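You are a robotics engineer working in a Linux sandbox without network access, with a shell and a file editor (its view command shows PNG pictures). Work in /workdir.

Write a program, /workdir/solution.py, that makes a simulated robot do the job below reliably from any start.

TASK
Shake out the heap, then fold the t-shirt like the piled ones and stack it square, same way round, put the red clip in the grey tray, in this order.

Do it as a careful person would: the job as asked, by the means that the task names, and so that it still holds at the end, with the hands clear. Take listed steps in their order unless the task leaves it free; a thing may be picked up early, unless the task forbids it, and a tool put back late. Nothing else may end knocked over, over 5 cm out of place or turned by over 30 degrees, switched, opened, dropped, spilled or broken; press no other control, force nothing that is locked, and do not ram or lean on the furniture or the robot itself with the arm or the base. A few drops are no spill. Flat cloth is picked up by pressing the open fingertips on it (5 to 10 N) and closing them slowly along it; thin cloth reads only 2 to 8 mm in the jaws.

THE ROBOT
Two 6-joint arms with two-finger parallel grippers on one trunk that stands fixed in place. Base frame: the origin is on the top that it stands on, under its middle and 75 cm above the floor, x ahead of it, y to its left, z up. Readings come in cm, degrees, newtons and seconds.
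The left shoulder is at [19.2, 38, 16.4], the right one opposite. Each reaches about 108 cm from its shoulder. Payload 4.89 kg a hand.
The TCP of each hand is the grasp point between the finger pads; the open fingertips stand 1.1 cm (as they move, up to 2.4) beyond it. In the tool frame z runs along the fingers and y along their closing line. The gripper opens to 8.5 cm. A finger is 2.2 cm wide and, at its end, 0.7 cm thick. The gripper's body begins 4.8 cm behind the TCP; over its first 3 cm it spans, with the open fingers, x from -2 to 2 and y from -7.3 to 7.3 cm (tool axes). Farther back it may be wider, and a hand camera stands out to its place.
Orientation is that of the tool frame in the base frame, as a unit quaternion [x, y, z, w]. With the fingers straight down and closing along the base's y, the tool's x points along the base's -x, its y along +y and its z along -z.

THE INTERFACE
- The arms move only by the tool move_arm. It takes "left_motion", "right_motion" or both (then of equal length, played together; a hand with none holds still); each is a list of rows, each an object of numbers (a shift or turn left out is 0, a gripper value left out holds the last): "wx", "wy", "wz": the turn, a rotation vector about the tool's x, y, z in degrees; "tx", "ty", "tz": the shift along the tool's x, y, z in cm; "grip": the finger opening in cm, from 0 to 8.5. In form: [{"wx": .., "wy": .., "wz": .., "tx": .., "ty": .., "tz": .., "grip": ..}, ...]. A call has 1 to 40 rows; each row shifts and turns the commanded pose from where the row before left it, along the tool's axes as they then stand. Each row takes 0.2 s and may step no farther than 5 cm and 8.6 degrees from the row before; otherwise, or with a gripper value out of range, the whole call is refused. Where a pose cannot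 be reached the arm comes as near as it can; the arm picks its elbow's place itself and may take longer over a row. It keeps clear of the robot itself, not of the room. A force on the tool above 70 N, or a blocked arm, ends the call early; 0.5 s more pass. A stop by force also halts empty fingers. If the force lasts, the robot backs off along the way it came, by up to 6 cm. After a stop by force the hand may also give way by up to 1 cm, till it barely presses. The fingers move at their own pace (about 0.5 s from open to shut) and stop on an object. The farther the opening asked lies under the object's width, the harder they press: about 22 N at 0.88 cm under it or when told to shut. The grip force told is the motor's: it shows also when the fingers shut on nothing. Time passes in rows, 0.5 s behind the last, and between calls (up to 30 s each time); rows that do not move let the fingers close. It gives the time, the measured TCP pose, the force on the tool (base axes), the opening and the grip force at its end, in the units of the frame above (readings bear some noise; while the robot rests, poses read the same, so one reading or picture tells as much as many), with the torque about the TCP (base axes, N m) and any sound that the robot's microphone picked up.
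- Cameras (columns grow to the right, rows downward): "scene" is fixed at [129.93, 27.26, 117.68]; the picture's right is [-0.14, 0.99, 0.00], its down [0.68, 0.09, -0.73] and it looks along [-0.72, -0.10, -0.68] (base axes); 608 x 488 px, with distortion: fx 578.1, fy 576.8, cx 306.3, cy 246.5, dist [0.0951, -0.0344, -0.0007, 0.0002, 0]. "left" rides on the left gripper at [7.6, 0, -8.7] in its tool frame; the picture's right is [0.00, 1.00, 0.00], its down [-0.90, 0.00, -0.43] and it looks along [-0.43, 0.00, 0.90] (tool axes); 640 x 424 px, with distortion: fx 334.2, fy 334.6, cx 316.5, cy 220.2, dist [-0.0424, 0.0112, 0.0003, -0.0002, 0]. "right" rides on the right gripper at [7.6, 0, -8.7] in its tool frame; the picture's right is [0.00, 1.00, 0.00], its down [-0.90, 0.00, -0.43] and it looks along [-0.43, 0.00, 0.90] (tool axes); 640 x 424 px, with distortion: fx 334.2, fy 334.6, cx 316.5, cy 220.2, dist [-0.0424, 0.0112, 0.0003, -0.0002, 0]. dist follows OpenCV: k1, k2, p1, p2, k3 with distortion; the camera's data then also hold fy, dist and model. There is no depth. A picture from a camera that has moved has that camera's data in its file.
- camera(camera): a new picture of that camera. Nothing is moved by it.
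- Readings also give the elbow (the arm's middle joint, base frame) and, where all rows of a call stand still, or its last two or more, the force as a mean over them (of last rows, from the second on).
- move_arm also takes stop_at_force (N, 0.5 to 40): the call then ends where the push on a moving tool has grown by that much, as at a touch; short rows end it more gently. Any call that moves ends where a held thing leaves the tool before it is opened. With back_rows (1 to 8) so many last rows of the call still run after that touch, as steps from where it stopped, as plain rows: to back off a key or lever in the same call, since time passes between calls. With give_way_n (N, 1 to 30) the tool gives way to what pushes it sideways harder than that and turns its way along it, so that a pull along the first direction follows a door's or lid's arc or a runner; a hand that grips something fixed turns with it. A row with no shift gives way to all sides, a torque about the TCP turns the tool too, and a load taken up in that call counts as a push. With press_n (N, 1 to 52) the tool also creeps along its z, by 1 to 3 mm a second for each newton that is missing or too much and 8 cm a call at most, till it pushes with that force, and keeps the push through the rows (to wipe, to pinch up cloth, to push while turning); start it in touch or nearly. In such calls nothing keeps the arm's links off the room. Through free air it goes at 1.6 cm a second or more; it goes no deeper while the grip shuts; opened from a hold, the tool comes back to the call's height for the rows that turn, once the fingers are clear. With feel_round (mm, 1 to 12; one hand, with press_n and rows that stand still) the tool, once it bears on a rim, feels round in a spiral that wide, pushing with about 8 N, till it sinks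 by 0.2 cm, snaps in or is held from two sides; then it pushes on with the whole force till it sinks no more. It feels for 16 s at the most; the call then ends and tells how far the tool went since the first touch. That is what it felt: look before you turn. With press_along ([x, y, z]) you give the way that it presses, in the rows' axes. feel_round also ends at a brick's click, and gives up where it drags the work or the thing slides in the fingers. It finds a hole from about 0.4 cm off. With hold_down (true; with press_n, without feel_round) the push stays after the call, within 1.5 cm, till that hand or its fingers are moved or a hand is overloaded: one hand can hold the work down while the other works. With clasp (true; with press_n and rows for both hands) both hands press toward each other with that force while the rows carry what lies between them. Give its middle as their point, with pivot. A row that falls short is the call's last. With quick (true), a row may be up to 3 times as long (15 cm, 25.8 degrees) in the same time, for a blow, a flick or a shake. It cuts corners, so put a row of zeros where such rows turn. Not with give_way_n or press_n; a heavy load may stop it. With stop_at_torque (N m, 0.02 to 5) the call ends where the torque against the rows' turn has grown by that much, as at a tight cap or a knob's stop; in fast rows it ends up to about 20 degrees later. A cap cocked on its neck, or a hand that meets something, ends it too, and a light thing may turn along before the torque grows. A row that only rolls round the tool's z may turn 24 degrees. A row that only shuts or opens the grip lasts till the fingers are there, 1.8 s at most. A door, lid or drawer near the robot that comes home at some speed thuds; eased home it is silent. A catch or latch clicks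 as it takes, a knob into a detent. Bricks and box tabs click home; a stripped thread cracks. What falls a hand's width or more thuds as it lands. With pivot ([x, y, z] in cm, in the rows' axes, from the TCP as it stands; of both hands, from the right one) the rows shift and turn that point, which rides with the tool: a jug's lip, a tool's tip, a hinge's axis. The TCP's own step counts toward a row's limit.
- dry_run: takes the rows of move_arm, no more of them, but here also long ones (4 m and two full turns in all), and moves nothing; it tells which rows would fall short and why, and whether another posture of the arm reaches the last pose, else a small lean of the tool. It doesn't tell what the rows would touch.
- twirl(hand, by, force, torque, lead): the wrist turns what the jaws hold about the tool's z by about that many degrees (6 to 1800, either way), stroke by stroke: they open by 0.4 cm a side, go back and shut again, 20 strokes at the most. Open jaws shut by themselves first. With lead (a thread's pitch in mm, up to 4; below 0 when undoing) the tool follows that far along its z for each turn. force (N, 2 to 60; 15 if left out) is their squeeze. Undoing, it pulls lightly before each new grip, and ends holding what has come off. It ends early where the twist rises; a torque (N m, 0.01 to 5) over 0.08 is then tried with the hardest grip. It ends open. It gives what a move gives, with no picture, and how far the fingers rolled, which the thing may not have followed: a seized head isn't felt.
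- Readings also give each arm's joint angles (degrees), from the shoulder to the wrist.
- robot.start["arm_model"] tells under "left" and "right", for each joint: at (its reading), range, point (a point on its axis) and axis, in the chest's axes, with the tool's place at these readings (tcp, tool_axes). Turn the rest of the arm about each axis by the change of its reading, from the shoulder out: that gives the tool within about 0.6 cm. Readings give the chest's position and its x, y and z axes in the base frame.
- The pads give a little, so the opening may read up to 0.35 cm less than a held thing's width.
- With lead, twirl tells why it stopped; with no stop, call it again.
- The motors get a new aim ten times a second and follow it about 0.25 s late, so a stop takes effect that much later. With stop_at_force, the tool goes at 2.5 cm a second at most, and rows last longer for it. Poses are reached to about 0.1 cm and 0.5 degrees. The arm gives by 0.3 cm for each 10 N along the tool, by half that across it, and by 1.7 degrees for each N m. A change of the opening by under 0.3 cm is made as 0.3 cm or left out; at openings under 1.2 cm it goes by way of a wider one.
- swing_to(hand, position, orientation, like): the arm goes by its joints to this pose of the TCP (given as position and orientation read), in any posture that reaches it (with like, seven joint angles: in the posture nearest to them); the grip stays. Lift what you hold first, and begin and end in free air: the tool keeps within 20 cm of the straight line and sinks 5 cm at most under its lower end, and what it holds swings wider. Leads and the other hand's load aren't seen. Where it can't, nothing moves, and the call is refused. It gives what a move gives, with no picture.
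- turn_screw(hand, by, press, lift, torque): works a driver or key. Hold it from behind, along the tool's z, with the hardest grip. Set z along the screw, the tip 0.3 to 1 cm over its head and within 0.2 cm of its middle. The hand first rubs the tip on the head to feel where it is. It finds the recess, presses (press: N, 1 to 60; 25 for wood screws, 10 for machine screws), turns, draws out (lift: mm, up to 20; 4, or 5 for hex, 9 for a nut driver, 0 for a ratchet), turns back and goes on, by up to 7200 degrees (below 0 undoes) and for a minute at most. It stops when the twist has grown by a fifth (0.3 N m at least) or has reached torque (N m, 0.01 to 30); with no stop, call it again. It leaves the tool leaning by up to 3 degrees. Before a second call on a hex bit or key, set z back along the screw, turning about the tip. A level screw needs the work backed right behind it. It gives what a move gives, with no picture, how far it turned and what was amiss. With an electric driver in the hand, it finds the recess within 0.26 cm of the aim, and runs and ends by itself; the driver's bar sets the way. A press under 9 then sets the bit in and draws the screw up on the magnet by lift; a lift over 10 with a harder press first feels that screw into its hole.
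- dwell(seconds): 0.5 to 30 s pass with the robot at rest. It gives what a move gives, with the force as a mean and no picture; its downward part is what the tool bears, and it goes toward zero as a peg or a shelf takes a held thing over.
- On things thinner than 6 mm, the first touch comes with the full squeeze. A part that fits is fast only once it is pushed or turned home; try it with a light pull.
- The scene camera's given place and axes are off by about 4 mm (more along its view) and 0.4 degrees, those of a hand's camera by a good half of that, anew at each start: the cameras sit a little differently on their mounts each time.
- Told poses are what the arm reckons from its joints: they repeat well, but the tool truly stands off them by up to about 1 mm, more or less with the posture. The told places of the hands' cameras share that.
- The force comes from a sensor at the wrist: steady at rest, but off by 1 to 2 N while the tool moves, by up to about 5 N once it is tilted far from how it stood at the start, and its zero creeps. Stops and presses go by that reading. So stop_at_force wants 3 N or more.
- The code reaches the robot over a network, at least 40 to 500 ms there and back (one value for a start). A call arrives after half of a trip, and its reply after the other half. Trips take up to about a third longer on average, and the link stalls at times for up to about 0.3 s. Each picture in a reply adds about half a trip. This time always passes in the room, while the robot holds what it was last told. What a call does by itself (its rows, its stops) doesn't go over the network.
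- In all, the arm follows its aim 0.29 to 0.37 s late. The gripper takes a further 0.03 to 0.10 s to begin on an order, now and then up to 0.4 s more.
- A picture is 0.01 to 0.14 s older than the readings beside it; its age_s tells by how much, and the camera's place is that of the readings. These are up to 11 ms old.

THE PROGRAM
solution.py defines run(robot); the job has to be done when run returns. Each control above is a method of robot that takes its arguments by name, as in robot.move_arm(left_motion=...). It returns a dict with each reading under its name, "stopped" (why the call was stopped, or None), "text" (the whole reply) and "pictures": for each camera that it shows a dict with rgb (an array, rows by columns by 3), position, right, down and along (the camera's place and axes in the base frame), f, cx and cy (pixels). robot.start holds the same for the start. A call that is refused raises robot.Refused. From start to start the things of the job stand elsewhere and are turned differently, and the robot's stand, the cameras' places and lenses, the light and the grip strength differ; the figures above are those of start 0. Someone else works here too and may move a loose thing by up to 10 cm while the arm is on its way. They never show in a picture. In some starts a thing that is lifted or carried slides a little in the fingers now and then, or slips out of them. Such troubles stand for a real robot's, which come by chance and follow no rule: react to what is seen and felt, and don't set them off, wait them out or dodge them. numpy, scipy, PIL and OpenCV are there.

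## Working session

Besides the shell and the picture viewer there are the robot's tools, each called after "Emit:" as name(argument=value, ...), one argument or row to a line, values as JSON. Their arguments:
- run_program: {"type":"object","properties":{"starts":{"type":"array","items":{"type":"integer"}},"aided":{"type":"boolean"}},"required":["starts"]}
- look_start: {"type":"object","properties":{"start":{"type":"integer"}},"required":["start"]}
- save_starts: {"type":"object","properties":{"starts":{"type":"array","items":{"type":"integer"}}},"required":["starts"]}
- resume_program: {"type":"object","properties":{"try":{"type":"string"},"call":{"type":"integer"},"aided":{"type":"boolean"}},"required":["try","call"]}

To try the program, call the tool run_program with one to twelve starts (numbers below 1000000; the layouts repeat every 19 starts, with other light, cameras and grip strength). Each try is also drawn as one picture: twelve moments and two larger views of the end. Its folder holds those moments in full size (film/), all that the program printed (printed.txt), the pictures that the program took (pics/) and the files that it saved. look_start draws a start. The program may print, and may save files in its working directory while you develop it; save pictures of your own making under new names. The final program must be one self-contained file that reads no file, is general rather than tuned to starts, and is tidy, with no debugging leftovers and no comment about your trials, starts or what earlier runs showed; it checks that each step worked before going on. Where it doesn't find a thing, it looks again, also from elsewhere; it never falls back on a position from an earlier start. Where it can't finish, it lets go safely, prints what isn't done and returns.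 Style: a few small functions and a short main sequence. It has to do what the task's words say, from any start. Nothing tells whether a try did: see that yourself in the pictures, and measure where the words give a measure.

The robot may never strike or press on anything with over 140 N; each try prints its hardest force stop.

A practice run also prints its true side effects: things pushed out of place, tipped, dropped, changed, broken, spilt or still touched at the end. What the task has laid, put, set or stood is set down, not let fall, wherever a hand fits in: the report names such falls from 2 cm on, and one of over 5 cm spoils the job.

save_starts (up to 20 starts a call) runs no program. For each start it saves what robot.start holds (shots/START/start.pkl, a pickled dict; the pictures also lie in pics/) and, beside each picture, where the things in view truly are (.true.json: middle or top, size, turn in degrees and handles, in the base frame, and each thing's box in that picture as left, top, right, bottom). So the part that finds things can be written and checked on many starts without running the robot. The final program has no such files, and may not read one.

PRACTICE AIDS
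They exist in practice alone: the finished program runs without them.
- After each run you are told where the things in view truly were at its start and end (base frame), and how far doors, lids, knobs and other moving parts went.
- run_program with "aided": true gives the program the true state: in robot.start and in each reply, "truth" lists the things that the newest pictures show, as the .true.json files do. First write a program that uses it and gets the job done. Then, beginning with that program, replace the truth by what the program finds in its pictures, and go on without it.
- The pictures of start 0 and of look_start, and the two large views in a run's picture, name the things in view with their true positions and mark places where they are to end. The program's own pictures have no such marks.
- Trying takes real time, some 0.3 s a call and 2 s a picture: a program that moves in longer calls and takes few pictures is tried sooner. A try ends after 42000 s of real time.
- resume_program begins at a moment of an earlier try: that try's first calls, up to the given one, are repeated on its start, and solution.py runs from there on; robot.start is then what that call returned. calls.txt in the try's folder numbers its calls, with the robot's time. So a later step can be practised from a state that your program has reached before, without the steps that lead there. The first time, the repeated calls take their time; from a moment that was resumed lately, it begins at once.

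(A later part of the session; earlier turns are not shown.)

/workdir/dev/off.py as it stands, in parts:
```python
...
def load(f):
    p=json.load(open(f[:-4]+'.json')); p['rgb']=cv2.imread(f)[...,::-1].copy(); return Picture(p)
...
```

View /workdir/view/a.png

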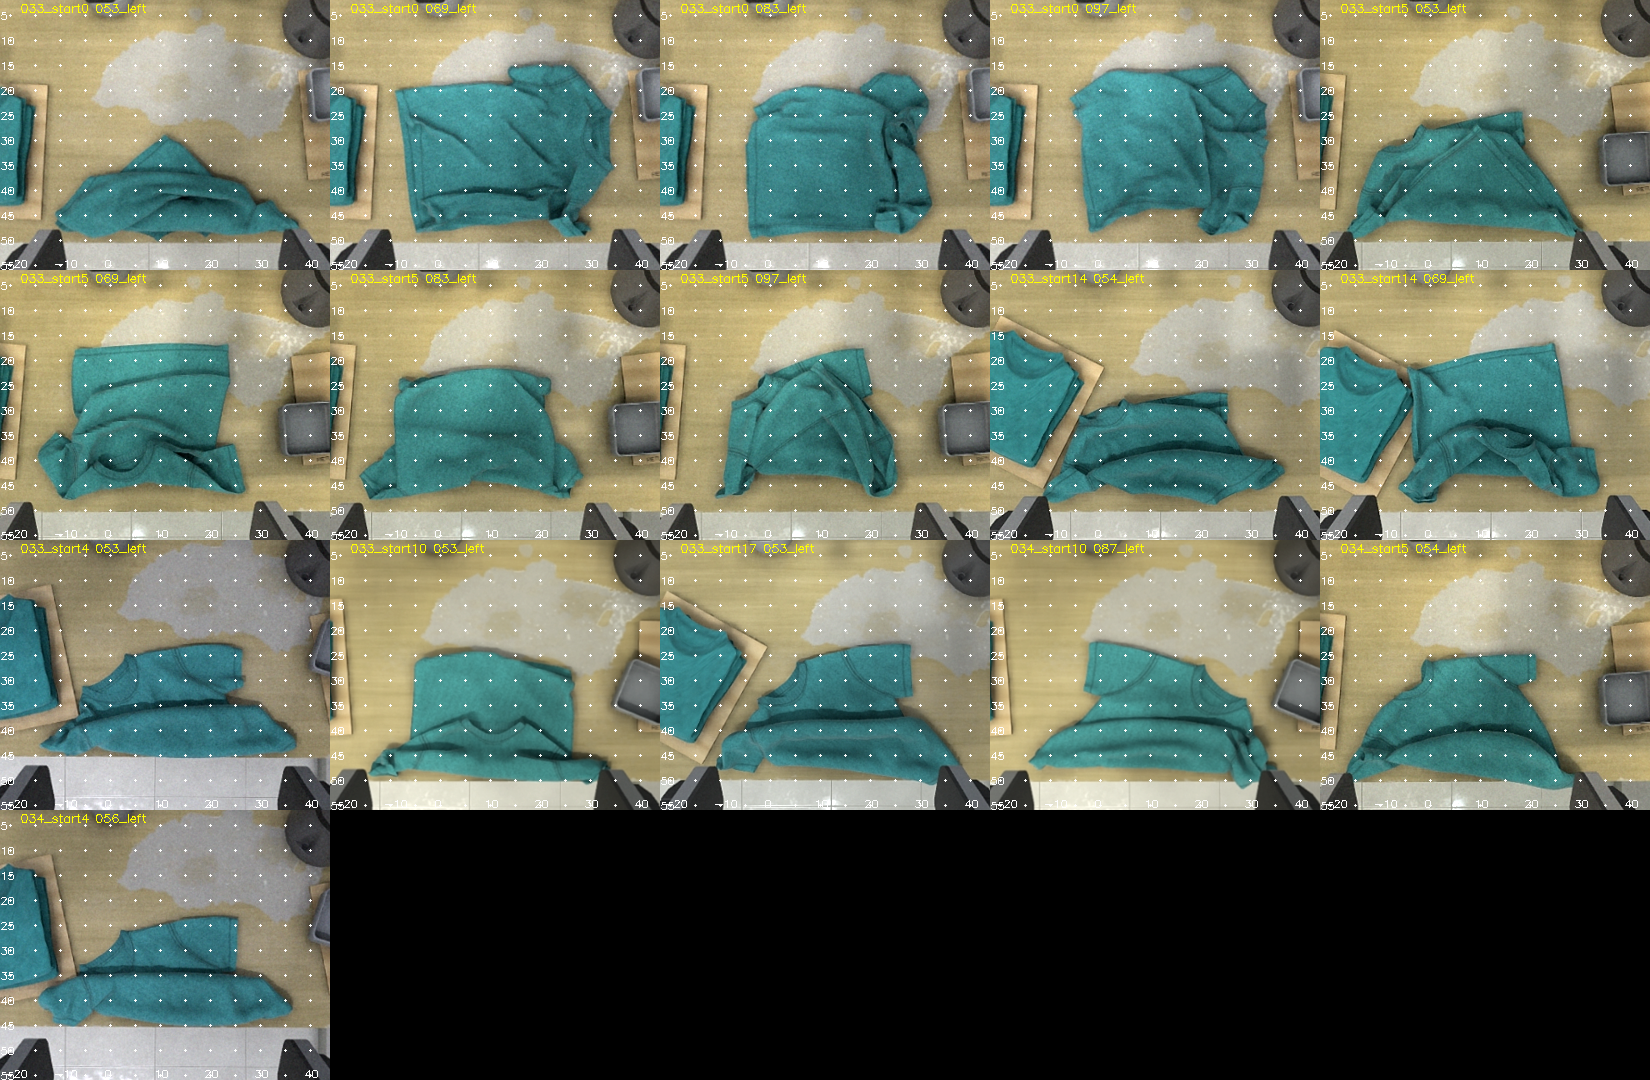

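```bash
cd /workdir; cut -c1-600 dev/truth030.py; python3 - <<'E'
import json,glob,numpy as np
def corners(t):
    a=np.radians(t['yaw']); u=np.array([np.cos(a),np.sin(a)]); v=np.array([-u[1],u[0]])
    c=np.array(t['centre'][:2]); P=[c+i*u*t['size'][0]/2+j*v*t['size'][1]/2 for i,j in ((1,1),(1,-1),(-1,-1),(-1,1))]
    return np.array([P[k]+(P[(k+1)%4]-P[k])*f for k in range(4) for f in np.linspace(0,1,60)])
for s in range(19):
    T={}
    for f in glob.glob(f'shots/{s}/pics/*.true.json'):
        for t in json.load(open(f))['things']: T[t['name']]=t
    out=[s]
    for n in ('stock board','folded teal t-shirt'):
        if n in T:
            P=corners(T[n]); out+=[n[:5],[round(float(P[(P[:,0]>a)&(P[:,0]<b),1].max(initial=-99)),1) for a,b in ((8,15),(15,35),(38,44))]]
    for n in ('returns board','clip tray','red clip'):
        P=corners(T[n]); out+=[n[:4],[round(float(P[(P[:,0]>a)&(P[:,0]<b),1].min(initial=99)),1) for a,b in ((15,35),(35,46))]]
    print(*out)
E
```

```text
PILE={22:(26.1,-19.7,97),23:(26.3,-20.9,103),25:(30.5,-30.1,84),27:(28.5,-18.5,72),28:(29.6,-27.1,104),29:(27.6,-30.4,95),30:(29.8,-20.1,92),31:(30.7,-27.5,108),33:(27.7,-15.3,64),34:(30,-30.4,92),36:(29,-17.1,62),37:(30.7,-30.1,106)}
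CLIP={22:(42.4,58.2,-142),23:(36.5,50.5,0),25:(33.3,49,-85),27:(40.3,61.9,-10),28:(31.2,51.6,-27),29:(33.1,50.9,79),30:(42.3,54.4,-78),31:(31.6,48.8,83),33:(39.2,52.7,142),34:(38.9,48.6,111),36:(40.5,61.8,-3),37:(39.2,43.2,-31)}
TRAY={22:(27,52.1,29),23:(24.8,44.6,-17),25:(25.3,45,90),27:(30.1,49.2,164),28:(26.9,41.9,-1),29:(32.9,39.8,-22),30:(26.1,47.3,100),31:(21.4,43.1,96),33:(25.5,53.9,90),34:(24.5,44.7,85),36:(30.4,51.3,136),37:(23.1,43.6,90)}
0 stock [-99.0, -12.4, -13.4] folde [-99.0, -13.8, -15.0] retu [37.6, 39.3] clip [38.7, 99.0] red  [48.5, 99.0]
1 folde [-99.0, -14.3, -16.6] retu [36.4, 36.3] clip [37.5, 99.0] red  [36.9, 35.6]
2 folde [-99.0, -10.0, -14.6] retu [38.3, 41.9] clip [39.4, 99.0] red  [99.0, 52.0]
3 stock [-8.8, -6.7, -6.3] folde [-10.8, -9.0, -26.4] retu [49.0, 49.0] clip [45.3, 99.0] red  [99.0, 55.5]
4 stock [-11.1, -6.9, -7.8] folde [-13.2, -9.4, -22.1] retu [39.2, 42.7] clip [38.4, 99.0] red  [49.2, 49.2]
5 stock [-99.0, -16.5, -18.3] folde [-99.0, -17.7, -19.8] retu [36.2, 38.2] clip [33.3, 33.7] red  [45.9, 46.0]
6 retu [39.0, 39.0] clip [40.0, 99.0] red  [46.1, 99.0]
7 stock [-99.0, -4.2, -7.8] folde [-99.0, -5.6, -9.2] retu [48.3, 48.6] clip [45.0, 99.0] red  [60.2, 60.2]
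8 retu [49.0, 49.0] clip [43.0, 48.2] red  [99.0, 60.1]
9 retu [39.0, 39.0] clip [36.8, 99.0] red  [49.2, 99.0]
10 retu [39.2, 39.1] clip [33.6, 33.3] red  [47.9, 99.0]
11 retu [40.5, 42.9] clip [41.5, 99.0] red  [99.0, 51.4]
12 stock [-19.7, -13.7, -11.9] folde [-99.0, -15.9, -14.8] retu [36.6, 38.6] clip [37.6, 99.0] red  [45.9, 99.0]
13 stock [-99.0, -6.3, -5.5] folde [-99.0, -8.5, -7.9] retu [44.0, 46.8] clip [38.4, 39.8] red  [99.0, 52.4]
14 stock [-12.4, 1.2, -7.1] folde [-15.8, -1.4, -9.6] retu [47.9, 47.9] clip [48.9, 99.0] red  [99.0, 50.0]
15 retu [37.7, 37.3] clip [39.3, 99.0] red  [99.0, 45.5]
16 stock [-99.0, -16.4, -16.2] folde [-99.0, -18.2, -18.2] retu [39.0, 39.0] clip [38.4, 99.0] red  [51.0, 49.3]
17 stock [-16.1, -0.4, -8.4] folde [-99.0, -2.9, -10.9] retu [49.4, 49.2] clip [44.2, 49.0] red  [99.0, 60.4]
18 retu [37.6, 37.6] clip [38.6, 99.0] red  [99.0, 40.6]
```

```bash
cd /workdir; cat dev/coll.py dev/kin.py; grep -v '^\[' runs/033_start17/log.txt; grep -n 'strip' -B32 runs/033_start17/log.txt | cut -c1-110 | head -34
```

```text
import sys; sys.path.insert(0, '/workdir/dev')
from core import *
M = np.diag([1., -1, 1])
def links(hand, q):
    p, R = tool(q); A = R.as_matrix()
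    if hand == 'left': p = M @ p; A = M @ A @ M
    z = A[:, 2]; w2 = p - 24.2 * z; base = np.array([6, -42, 16.4]); d = w2 - base; r = np.hypot(*d[:2])
    if r < 13.3: return None
    q1 = np.arctan2(d[1], d[0]) - np.arcsin(13.3 / r)
    u = np.array([np.cos(q1), np.sin(q1), 0]); n = np.array([-u[1], u[0], 0]); up = np.array([0, 0, 1.])
    a5 = np.cross(z, n); a5 /= np.linalg.norm(a5); w1 = w2 - 10 * a5 - 13.3 * n
    f, h = (w1 - base) @ u, (w1 - base)[2]; D = np.hypot(f, h)
    if D > 81.3 or D < 11.8: return None
    el = np.arctan2(h, f) + np.arccos((42.5**2 + D * D - 39.2**2) / (85 * D))
    e = base + 42.5 * (np.cos(el) * u + np.sin(el) * up); x, y = A[:, 0], A[:, 1]
    x0 = -a5; q6 = np.degrees(np.arctan2(np.cross(x0, x) @ z, x0 @ x))
    L = dict(base=(base - 10 * up, base + 2 * up, 6.5), shoulder=(base, base + 14 * n, 6.2), upper=(base + 13.8 * n, e + 13.8 * n, 5.2), elbow=(e + 14 * n, e, 6.0), fore=(e + 0.7 * n, w1 + 0.7 * n, 4.0),
             w1=(w1, w1 + 13.3 * n, 4.0), w2=(w1 + 13.3 * n - 2 * a5, w2, 4.0), w3=(w2 - 2 * z, p - 10 * z, 4.0), bar=(p - 6 * z - 5 * y, p - 6 * z + 5 * y, 2.3), fing=(p - 5 * z, p + 1 * z, 1.5), cam=(p - 10 * z + 4 * x, p - 9.5 * z + 8 * x, 2.5))
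    if hand == 'left': L = {k: (M @ a, M @ b, r) for k, (a, b, r) in L.items()}
    return L, round(q6), round(D), round(np.degrees(q1))
T = np.linspace(0, 1, 15)[:, None]
def gap(a, b):
    P = a[0] + T * (a[1] - a[0]); d = b[1] - b[0]; t = np.clip((P - b[0]) @ d / (d @ d), 0, 1)
    return np.linalg.norm(P - b[0] - t[:, None] * d, axis=1).min() - a[2] - b[2]
POLE = dict(pole=(np.zeros(3), np.array([0, 0, 150.]), 2.0), foot=(np.array([0, 0, 0.]), np.array([0, 0, 2.]), 5.0))
def check(auto=True, **qs):
    out = []; Ls = {}; info = []
    for h, q in qs.items():
        if auto: q = leaned(h, q, lean_needed(h, q))
        r = links(h, q)
        if r is None: return -99, h + ' unreachable'
        L = Ls[h] = r[0]; info.append(f'{h[0]}: q1={r[3]} q6={r[1]} D={r[2]} room={elbow_room(h, q):.0f}')
        out += [(gap(L[a], b), f'{h[0]}.{a}-{k}') for a in L if a != 'base' for k, b in POLE.items()]
        out += [(gap(L[a], L[b]), f'{h[0]}.{a}-{b}') for a in ('w2', 'w3', 'bar', 'fing', 'cam') for b in ('base', 'shoulder', 'upper')]
        out += [(gap(L[a], L['fore']), f'{h[0]}.{a}-fore') for a in ('bar', 'cam', 'fing')]
    if len(Ls) == 2: out += [(gap(a, b), f'l.{i}-r.{j}') for i, a in Ls['left'].items() for j, b in Ls['right'].items()]
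    g, w = min(out); return round(g, 1), w + '  ' + ' '.join(info)
def tcp(p, yaw, lean=(0, 0)):
    q = pose(p, p[2], yaw, lean); q[:3] += rotation(q).apply([0, 0, TIP]); return q
if __name__ == '__main__':
    print('limit', check(False, left=tcp((17.1, 20, 12.3), -180, (-26, 0)), right=tcp((39.3, 20.2, 13.3), 0, (0, 5))))
    print('limit', check(False, left=tcp((17.1, 20, 12.3), -180, (-26, 0)), right=tcp((39.3, 20.2, 13.3), 0)))
    for p, yaw, l, d, res in (((11, 24), 0, 28, 180, '2.4'), ((14, 24), 0, 22, 180, '1.1'), ((14, 28), 0, 28, 180, '3.1'), ((11, 28), -45, 26, 135, '0.4'), ((11, 24), -45, 20, 135, 'ok'), ((14, 31), -45, 26, 135, 'ok'), ((11, 28), -180, 36, 180, 'j6'), ((11, 28), 135, 26, 135, 'ok')):
        print(res, check(False, left=touching(p, 0.1, yaw, l * unit(d), 4)))
    for p, yaw, res in (((10, 0), 0, '1.0'), ((10, 5), 0, 'ok'), ((10, -4), 0, 'ok'), ((13, 0), 0, 'ok')): print(res, check(False, right=touching(p, 0.1, yaw, (0, 0), 4)))
    for c, yaw, res in (((49, 8, 2.6), 0, 'ok'), ((28, 8, 20), 0, 'ok'), ((18, -30, 7), 0, 'no'), ((44, -30, 28), 0, 'ok'), ((19, -33, 7), 20, 'no'), ((38, -24, 28), 20, 'ok'), ((17, -9, 7), -30, 'ok'), ((38, -22, 28), -30, 'ok')):
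        print(res, c, check(False, **{h: tcp(np.array(c) + np.r_[SIDE[h] * 7.3 * unit(90 + yaw), 0], yaw - 90 * SIDE[h]) for h in HANDS}))
import numpy as np
from scipy.spatial.transform import Rotation as Rot
M = np.diag([1., -1, 1])
def ik(hand, p, R):
    """returns joints (q1,q2,q3,q4,q5,q6 as read) and landmark points, for the posture family of the start"""
    p = np.array(p, float); A = R.as_matrix()
    if hand == 'left': p = M @ p; A = M @ A @ M
    z = A[:, 2]; w2 = p - 24.2 * z; base = np.array([6, -42, 16.4])
    d = w2 - base; r = np.hypot(*d[:2])
    if r < 13.3: return None
    q1 = np.arctan2(d[1], d[0]) - np.arcsin(13.3 / r)
    u = np.array([np.cos(q1), np.sin(q1), 0]); n = np.array([-u[1], u[0], 0]); up = np.array([0, 0, 1.])
    q5 = np.arccos(np.clip(z @ n, -1, 1))
    a5 = np.cross(z, n); a5 /= np.linalg.norm(a5)   # from wrist 1 toward wrist 2
    w1 = w2 - 10 * a5 - 13.3 * n
    f, h = (w1 - base) @ u, (w1 - base)[2]; D = np.hypot(f, h)
    if D > 81.6 or D < 11.8: return None
    el = np.arctan2(h, f) + np.arccos((42.5**2 + D * D - 39.2**2) / (85 * D))
    q2 = np.pi / 2 - el; q3 = np.pi - np.arccos((42.5**2 + 39.2**2 - D * D) / (2 * 42.5 * 39.2))
    e = base + 42.5 * (np.cos(el) * u + np.sin(el) * up)
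    pitch5 = np.arctan2(-a5[2], a5 @ u)
    q4 = q2 + q3 - pitch5
    x0 = -a5; q6 = np.arctan2(np.cross(x0, A[:, 0]) @ z, x0 @ A[:, 0])
    back = min((e + s * n)[0] for s in (-4, 18)) - 6.2 * abs(u[0])
    pts = dict(elbow=e, w1=w1, w2=w2)
    if hand == 'left': pts = {k: M @ v for k, v in pts.items()}
    return np.degrees([q1, q2, q3, q4, q5, q6]).round(0), round(back, 1), {k: v.round(0) for k, v in pts.items()}
tray score 0.08
pile ends 0.06 0.018
room 50.2 [ 28.9 -17.2] [-28.1  21.9  17.9   4.6] 12.5
tip [44.1  4.2 43.2] 26.2
tip [44.4 14.6 24.8] 43.3
sides [21.6 16.4] 16.7 8.4 31.2 reach -33.2 13.0 32.4 791
sides [15.3 11. ] 1.2 15.0 17.2 reach -22.0 23.2 32.2 1033
hem [1.2 0.4 0.2 0.6 1.8]
sides [15.3 11. ] 1.2 14.8 15.6 reach -22.0 23.2 32.2 1033
sides [11.1 12.5] 0.4 15.2 15.4 reach -21.0 19.0 42.6 1320
hem [ 0.4  0.2 -0.  -0.   0.2]
sides [11.1 12.5] 0.4 15.4 15.8 reach -21.0 19.0 42.6 1320
face False [11.1, 12.47] 0.35
strip [10.5 12.3] 0.9 [9.4, 9.4, 9.4, 9.4, 9.4, 9.4, 9.4, 9.2, 9.4, 9.2, 9.2, 9.2, 9.2, 9.2, 9.2, 9.2, 9.2, 9.0] -9.4 9.4
bundle [31.3 12.6] 0.9 20.2 -9.8 9.6 21.4 [np.float64(-0.0), np.float64(-0.0), np.float64(0.2)]
pile ends 0.061 0.018
beyond [ 2.  -0.1  1.9  0.9]
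tray score 0.08
clip and tray Box(middle=array([40.20999527, 61.41999817]), angle=0.0, length=5.599997520446777, width=3.100001811981201, top=0.0) Box(middle=array([29.75, 51.07]), angle=48, length=10.0, width=10.0, top=0.0)
clip Box(middle=array([40.34999847, 61.63999939]), angle=0.0, length=5.799999237060547, width=2.9000015258789062, top=0.0) True 2.76 31.7
tray score 0.06
tray score 0.063
clip and tray Box(middle=array([29.61799622, 51.46589661]), angle=23.025501251220703, length=5.6600341796875, width=2.809309959411621, top=0.0) Box(middle=array([30.  , 51.22]), angle=48, length=10.0, width=10.0, top=0.0)
68-[59] t=127 L13.0,25.5,4.2 F1 w0.31 R12.7,-1.4,4.7 F1 w0.29 
69-[60] t=129 L11.3,25.1,12.1 F1 w3.00 R11.0,-1.4,12.6 F0 w3.05 
70-[61] t=130 L25.4,25.1,18.0 F1 w2.95 R25.0,-1.4,18.6 F1 w3.05 
71-[62] t=135 L40.9,12.5,50.8 F-1 w8.47 R38.0,-22.1,24.5 F1 w3.05 
72-[63] look left [[[12,-3,0],[12,28,0],[48,30,1],[47,-8,1]],0.91]
73-sides [11.1 12.5] 0.4 15.2 15.4 reach -21.0 19.0 42.6 1320
74-hem [ 0.4  0.2 -0.  -0.   0.2]
75-sides [11.1 12.5] 0.4 15.4 15.8 reach -21.0 19.0 42.6 1320
76-[64] t=142 L58.3,11.2,17.7 F0 w8.47 
77-[65] look left [[[12,-3,0],[12,28,0],[48,30,1],[47,-8,1]],0.91]
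78-face False [11.1, 12.47] 0.35
79-[66] t=145 L45.9,26.8,30.5 F-0 w8.47 
80-[67] t=149 L50.6,28.8,17.4 F-0 w8.47 R14.1,-3.0,10.7 F1 w4.03 
81-[68] t=152 L43.6,-6.7,10.5 F0 w4.01 
82-[69] t=153 L43.6,-6.7,7.5 F0 w4.01 R14.2,-3.0,7.7 F1 w4.03 
83-[70] t=154 L43.7,-6.8,2.7 F3 w4.01 R14.1,-3.0,2.8 F2 w4.03 
84-[71] t=157 L43.7,-4.8,2.9 F5 w0.36 R14.1,-1.0,2.9 F1 w0.29 
85-[72] t=159 L43.5,12.2,4.3 F-1 w0.31 R14.0,9.2,3.9 F2 w0.29 
86-[73] t=161 L43.4,15.3,12.3 F-2 w3.00 R14.1,12.1,11.9 F2 w3.00 
87-[74] t=163 L50.6,28.8,17.5 F-0 w3.00 
88-[75] t=165 R32.0,-1.5,19.5 F1 w3.00 
89-[76] t=168 L15.5,27.4,10.4 F0 w4.01 R51.0,-3.3,17.4 F1 w3.00 
90-[77] t=171 R43.6,31.0,10.7 F1 w4.01 
91-[78] t=172 L15.5,27.4,7.4 F0 w4.01 R43.6,31.0,7.7 F1 w4.01 
92-[79] t=173 L15.5,27.5,2.6 F3 w4.01 R43.6,31.0,2.9 F3 w4.03 
93-[80] t=175 L14.9,25.6,2.7 F9 w0.24 R43.5,29.1,3.0 F5 w0.24 
94-[81] t=178 L14.8,15.6,3.4 F1 w0.24 R43.6,14.4,4.5 F0 w0.24 
95-[82] t=179 L14.8,12.6,11.3 F1 w3.05 R43.7,11.3,12.4 F0 w3.05 
96-[83] t=182 R51.0,-3.4,17.5 F1 w3.05 
97-[84] t=184 L32.6,26.1,18.9 F-0 w3.05 
98-[85] t=188 L41.0,12.5,50.9 F-0 w8.52 R38.1,-22.1,24.4 F-0 w3.05 
99-[86] look left [[[12,7,2],[11,18,3],[47,17,3],[46,14,3]],0.54]
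100:strip [10.5 12.3] 0.9 [9.4, 9.4, 9.4, 9.4, 9.4, 9.4, 9.4, 9.2, 9.4, 9.2, 9.2, 9.2, 9.2, 9.2, 9.2, 9.2, 9.2
```

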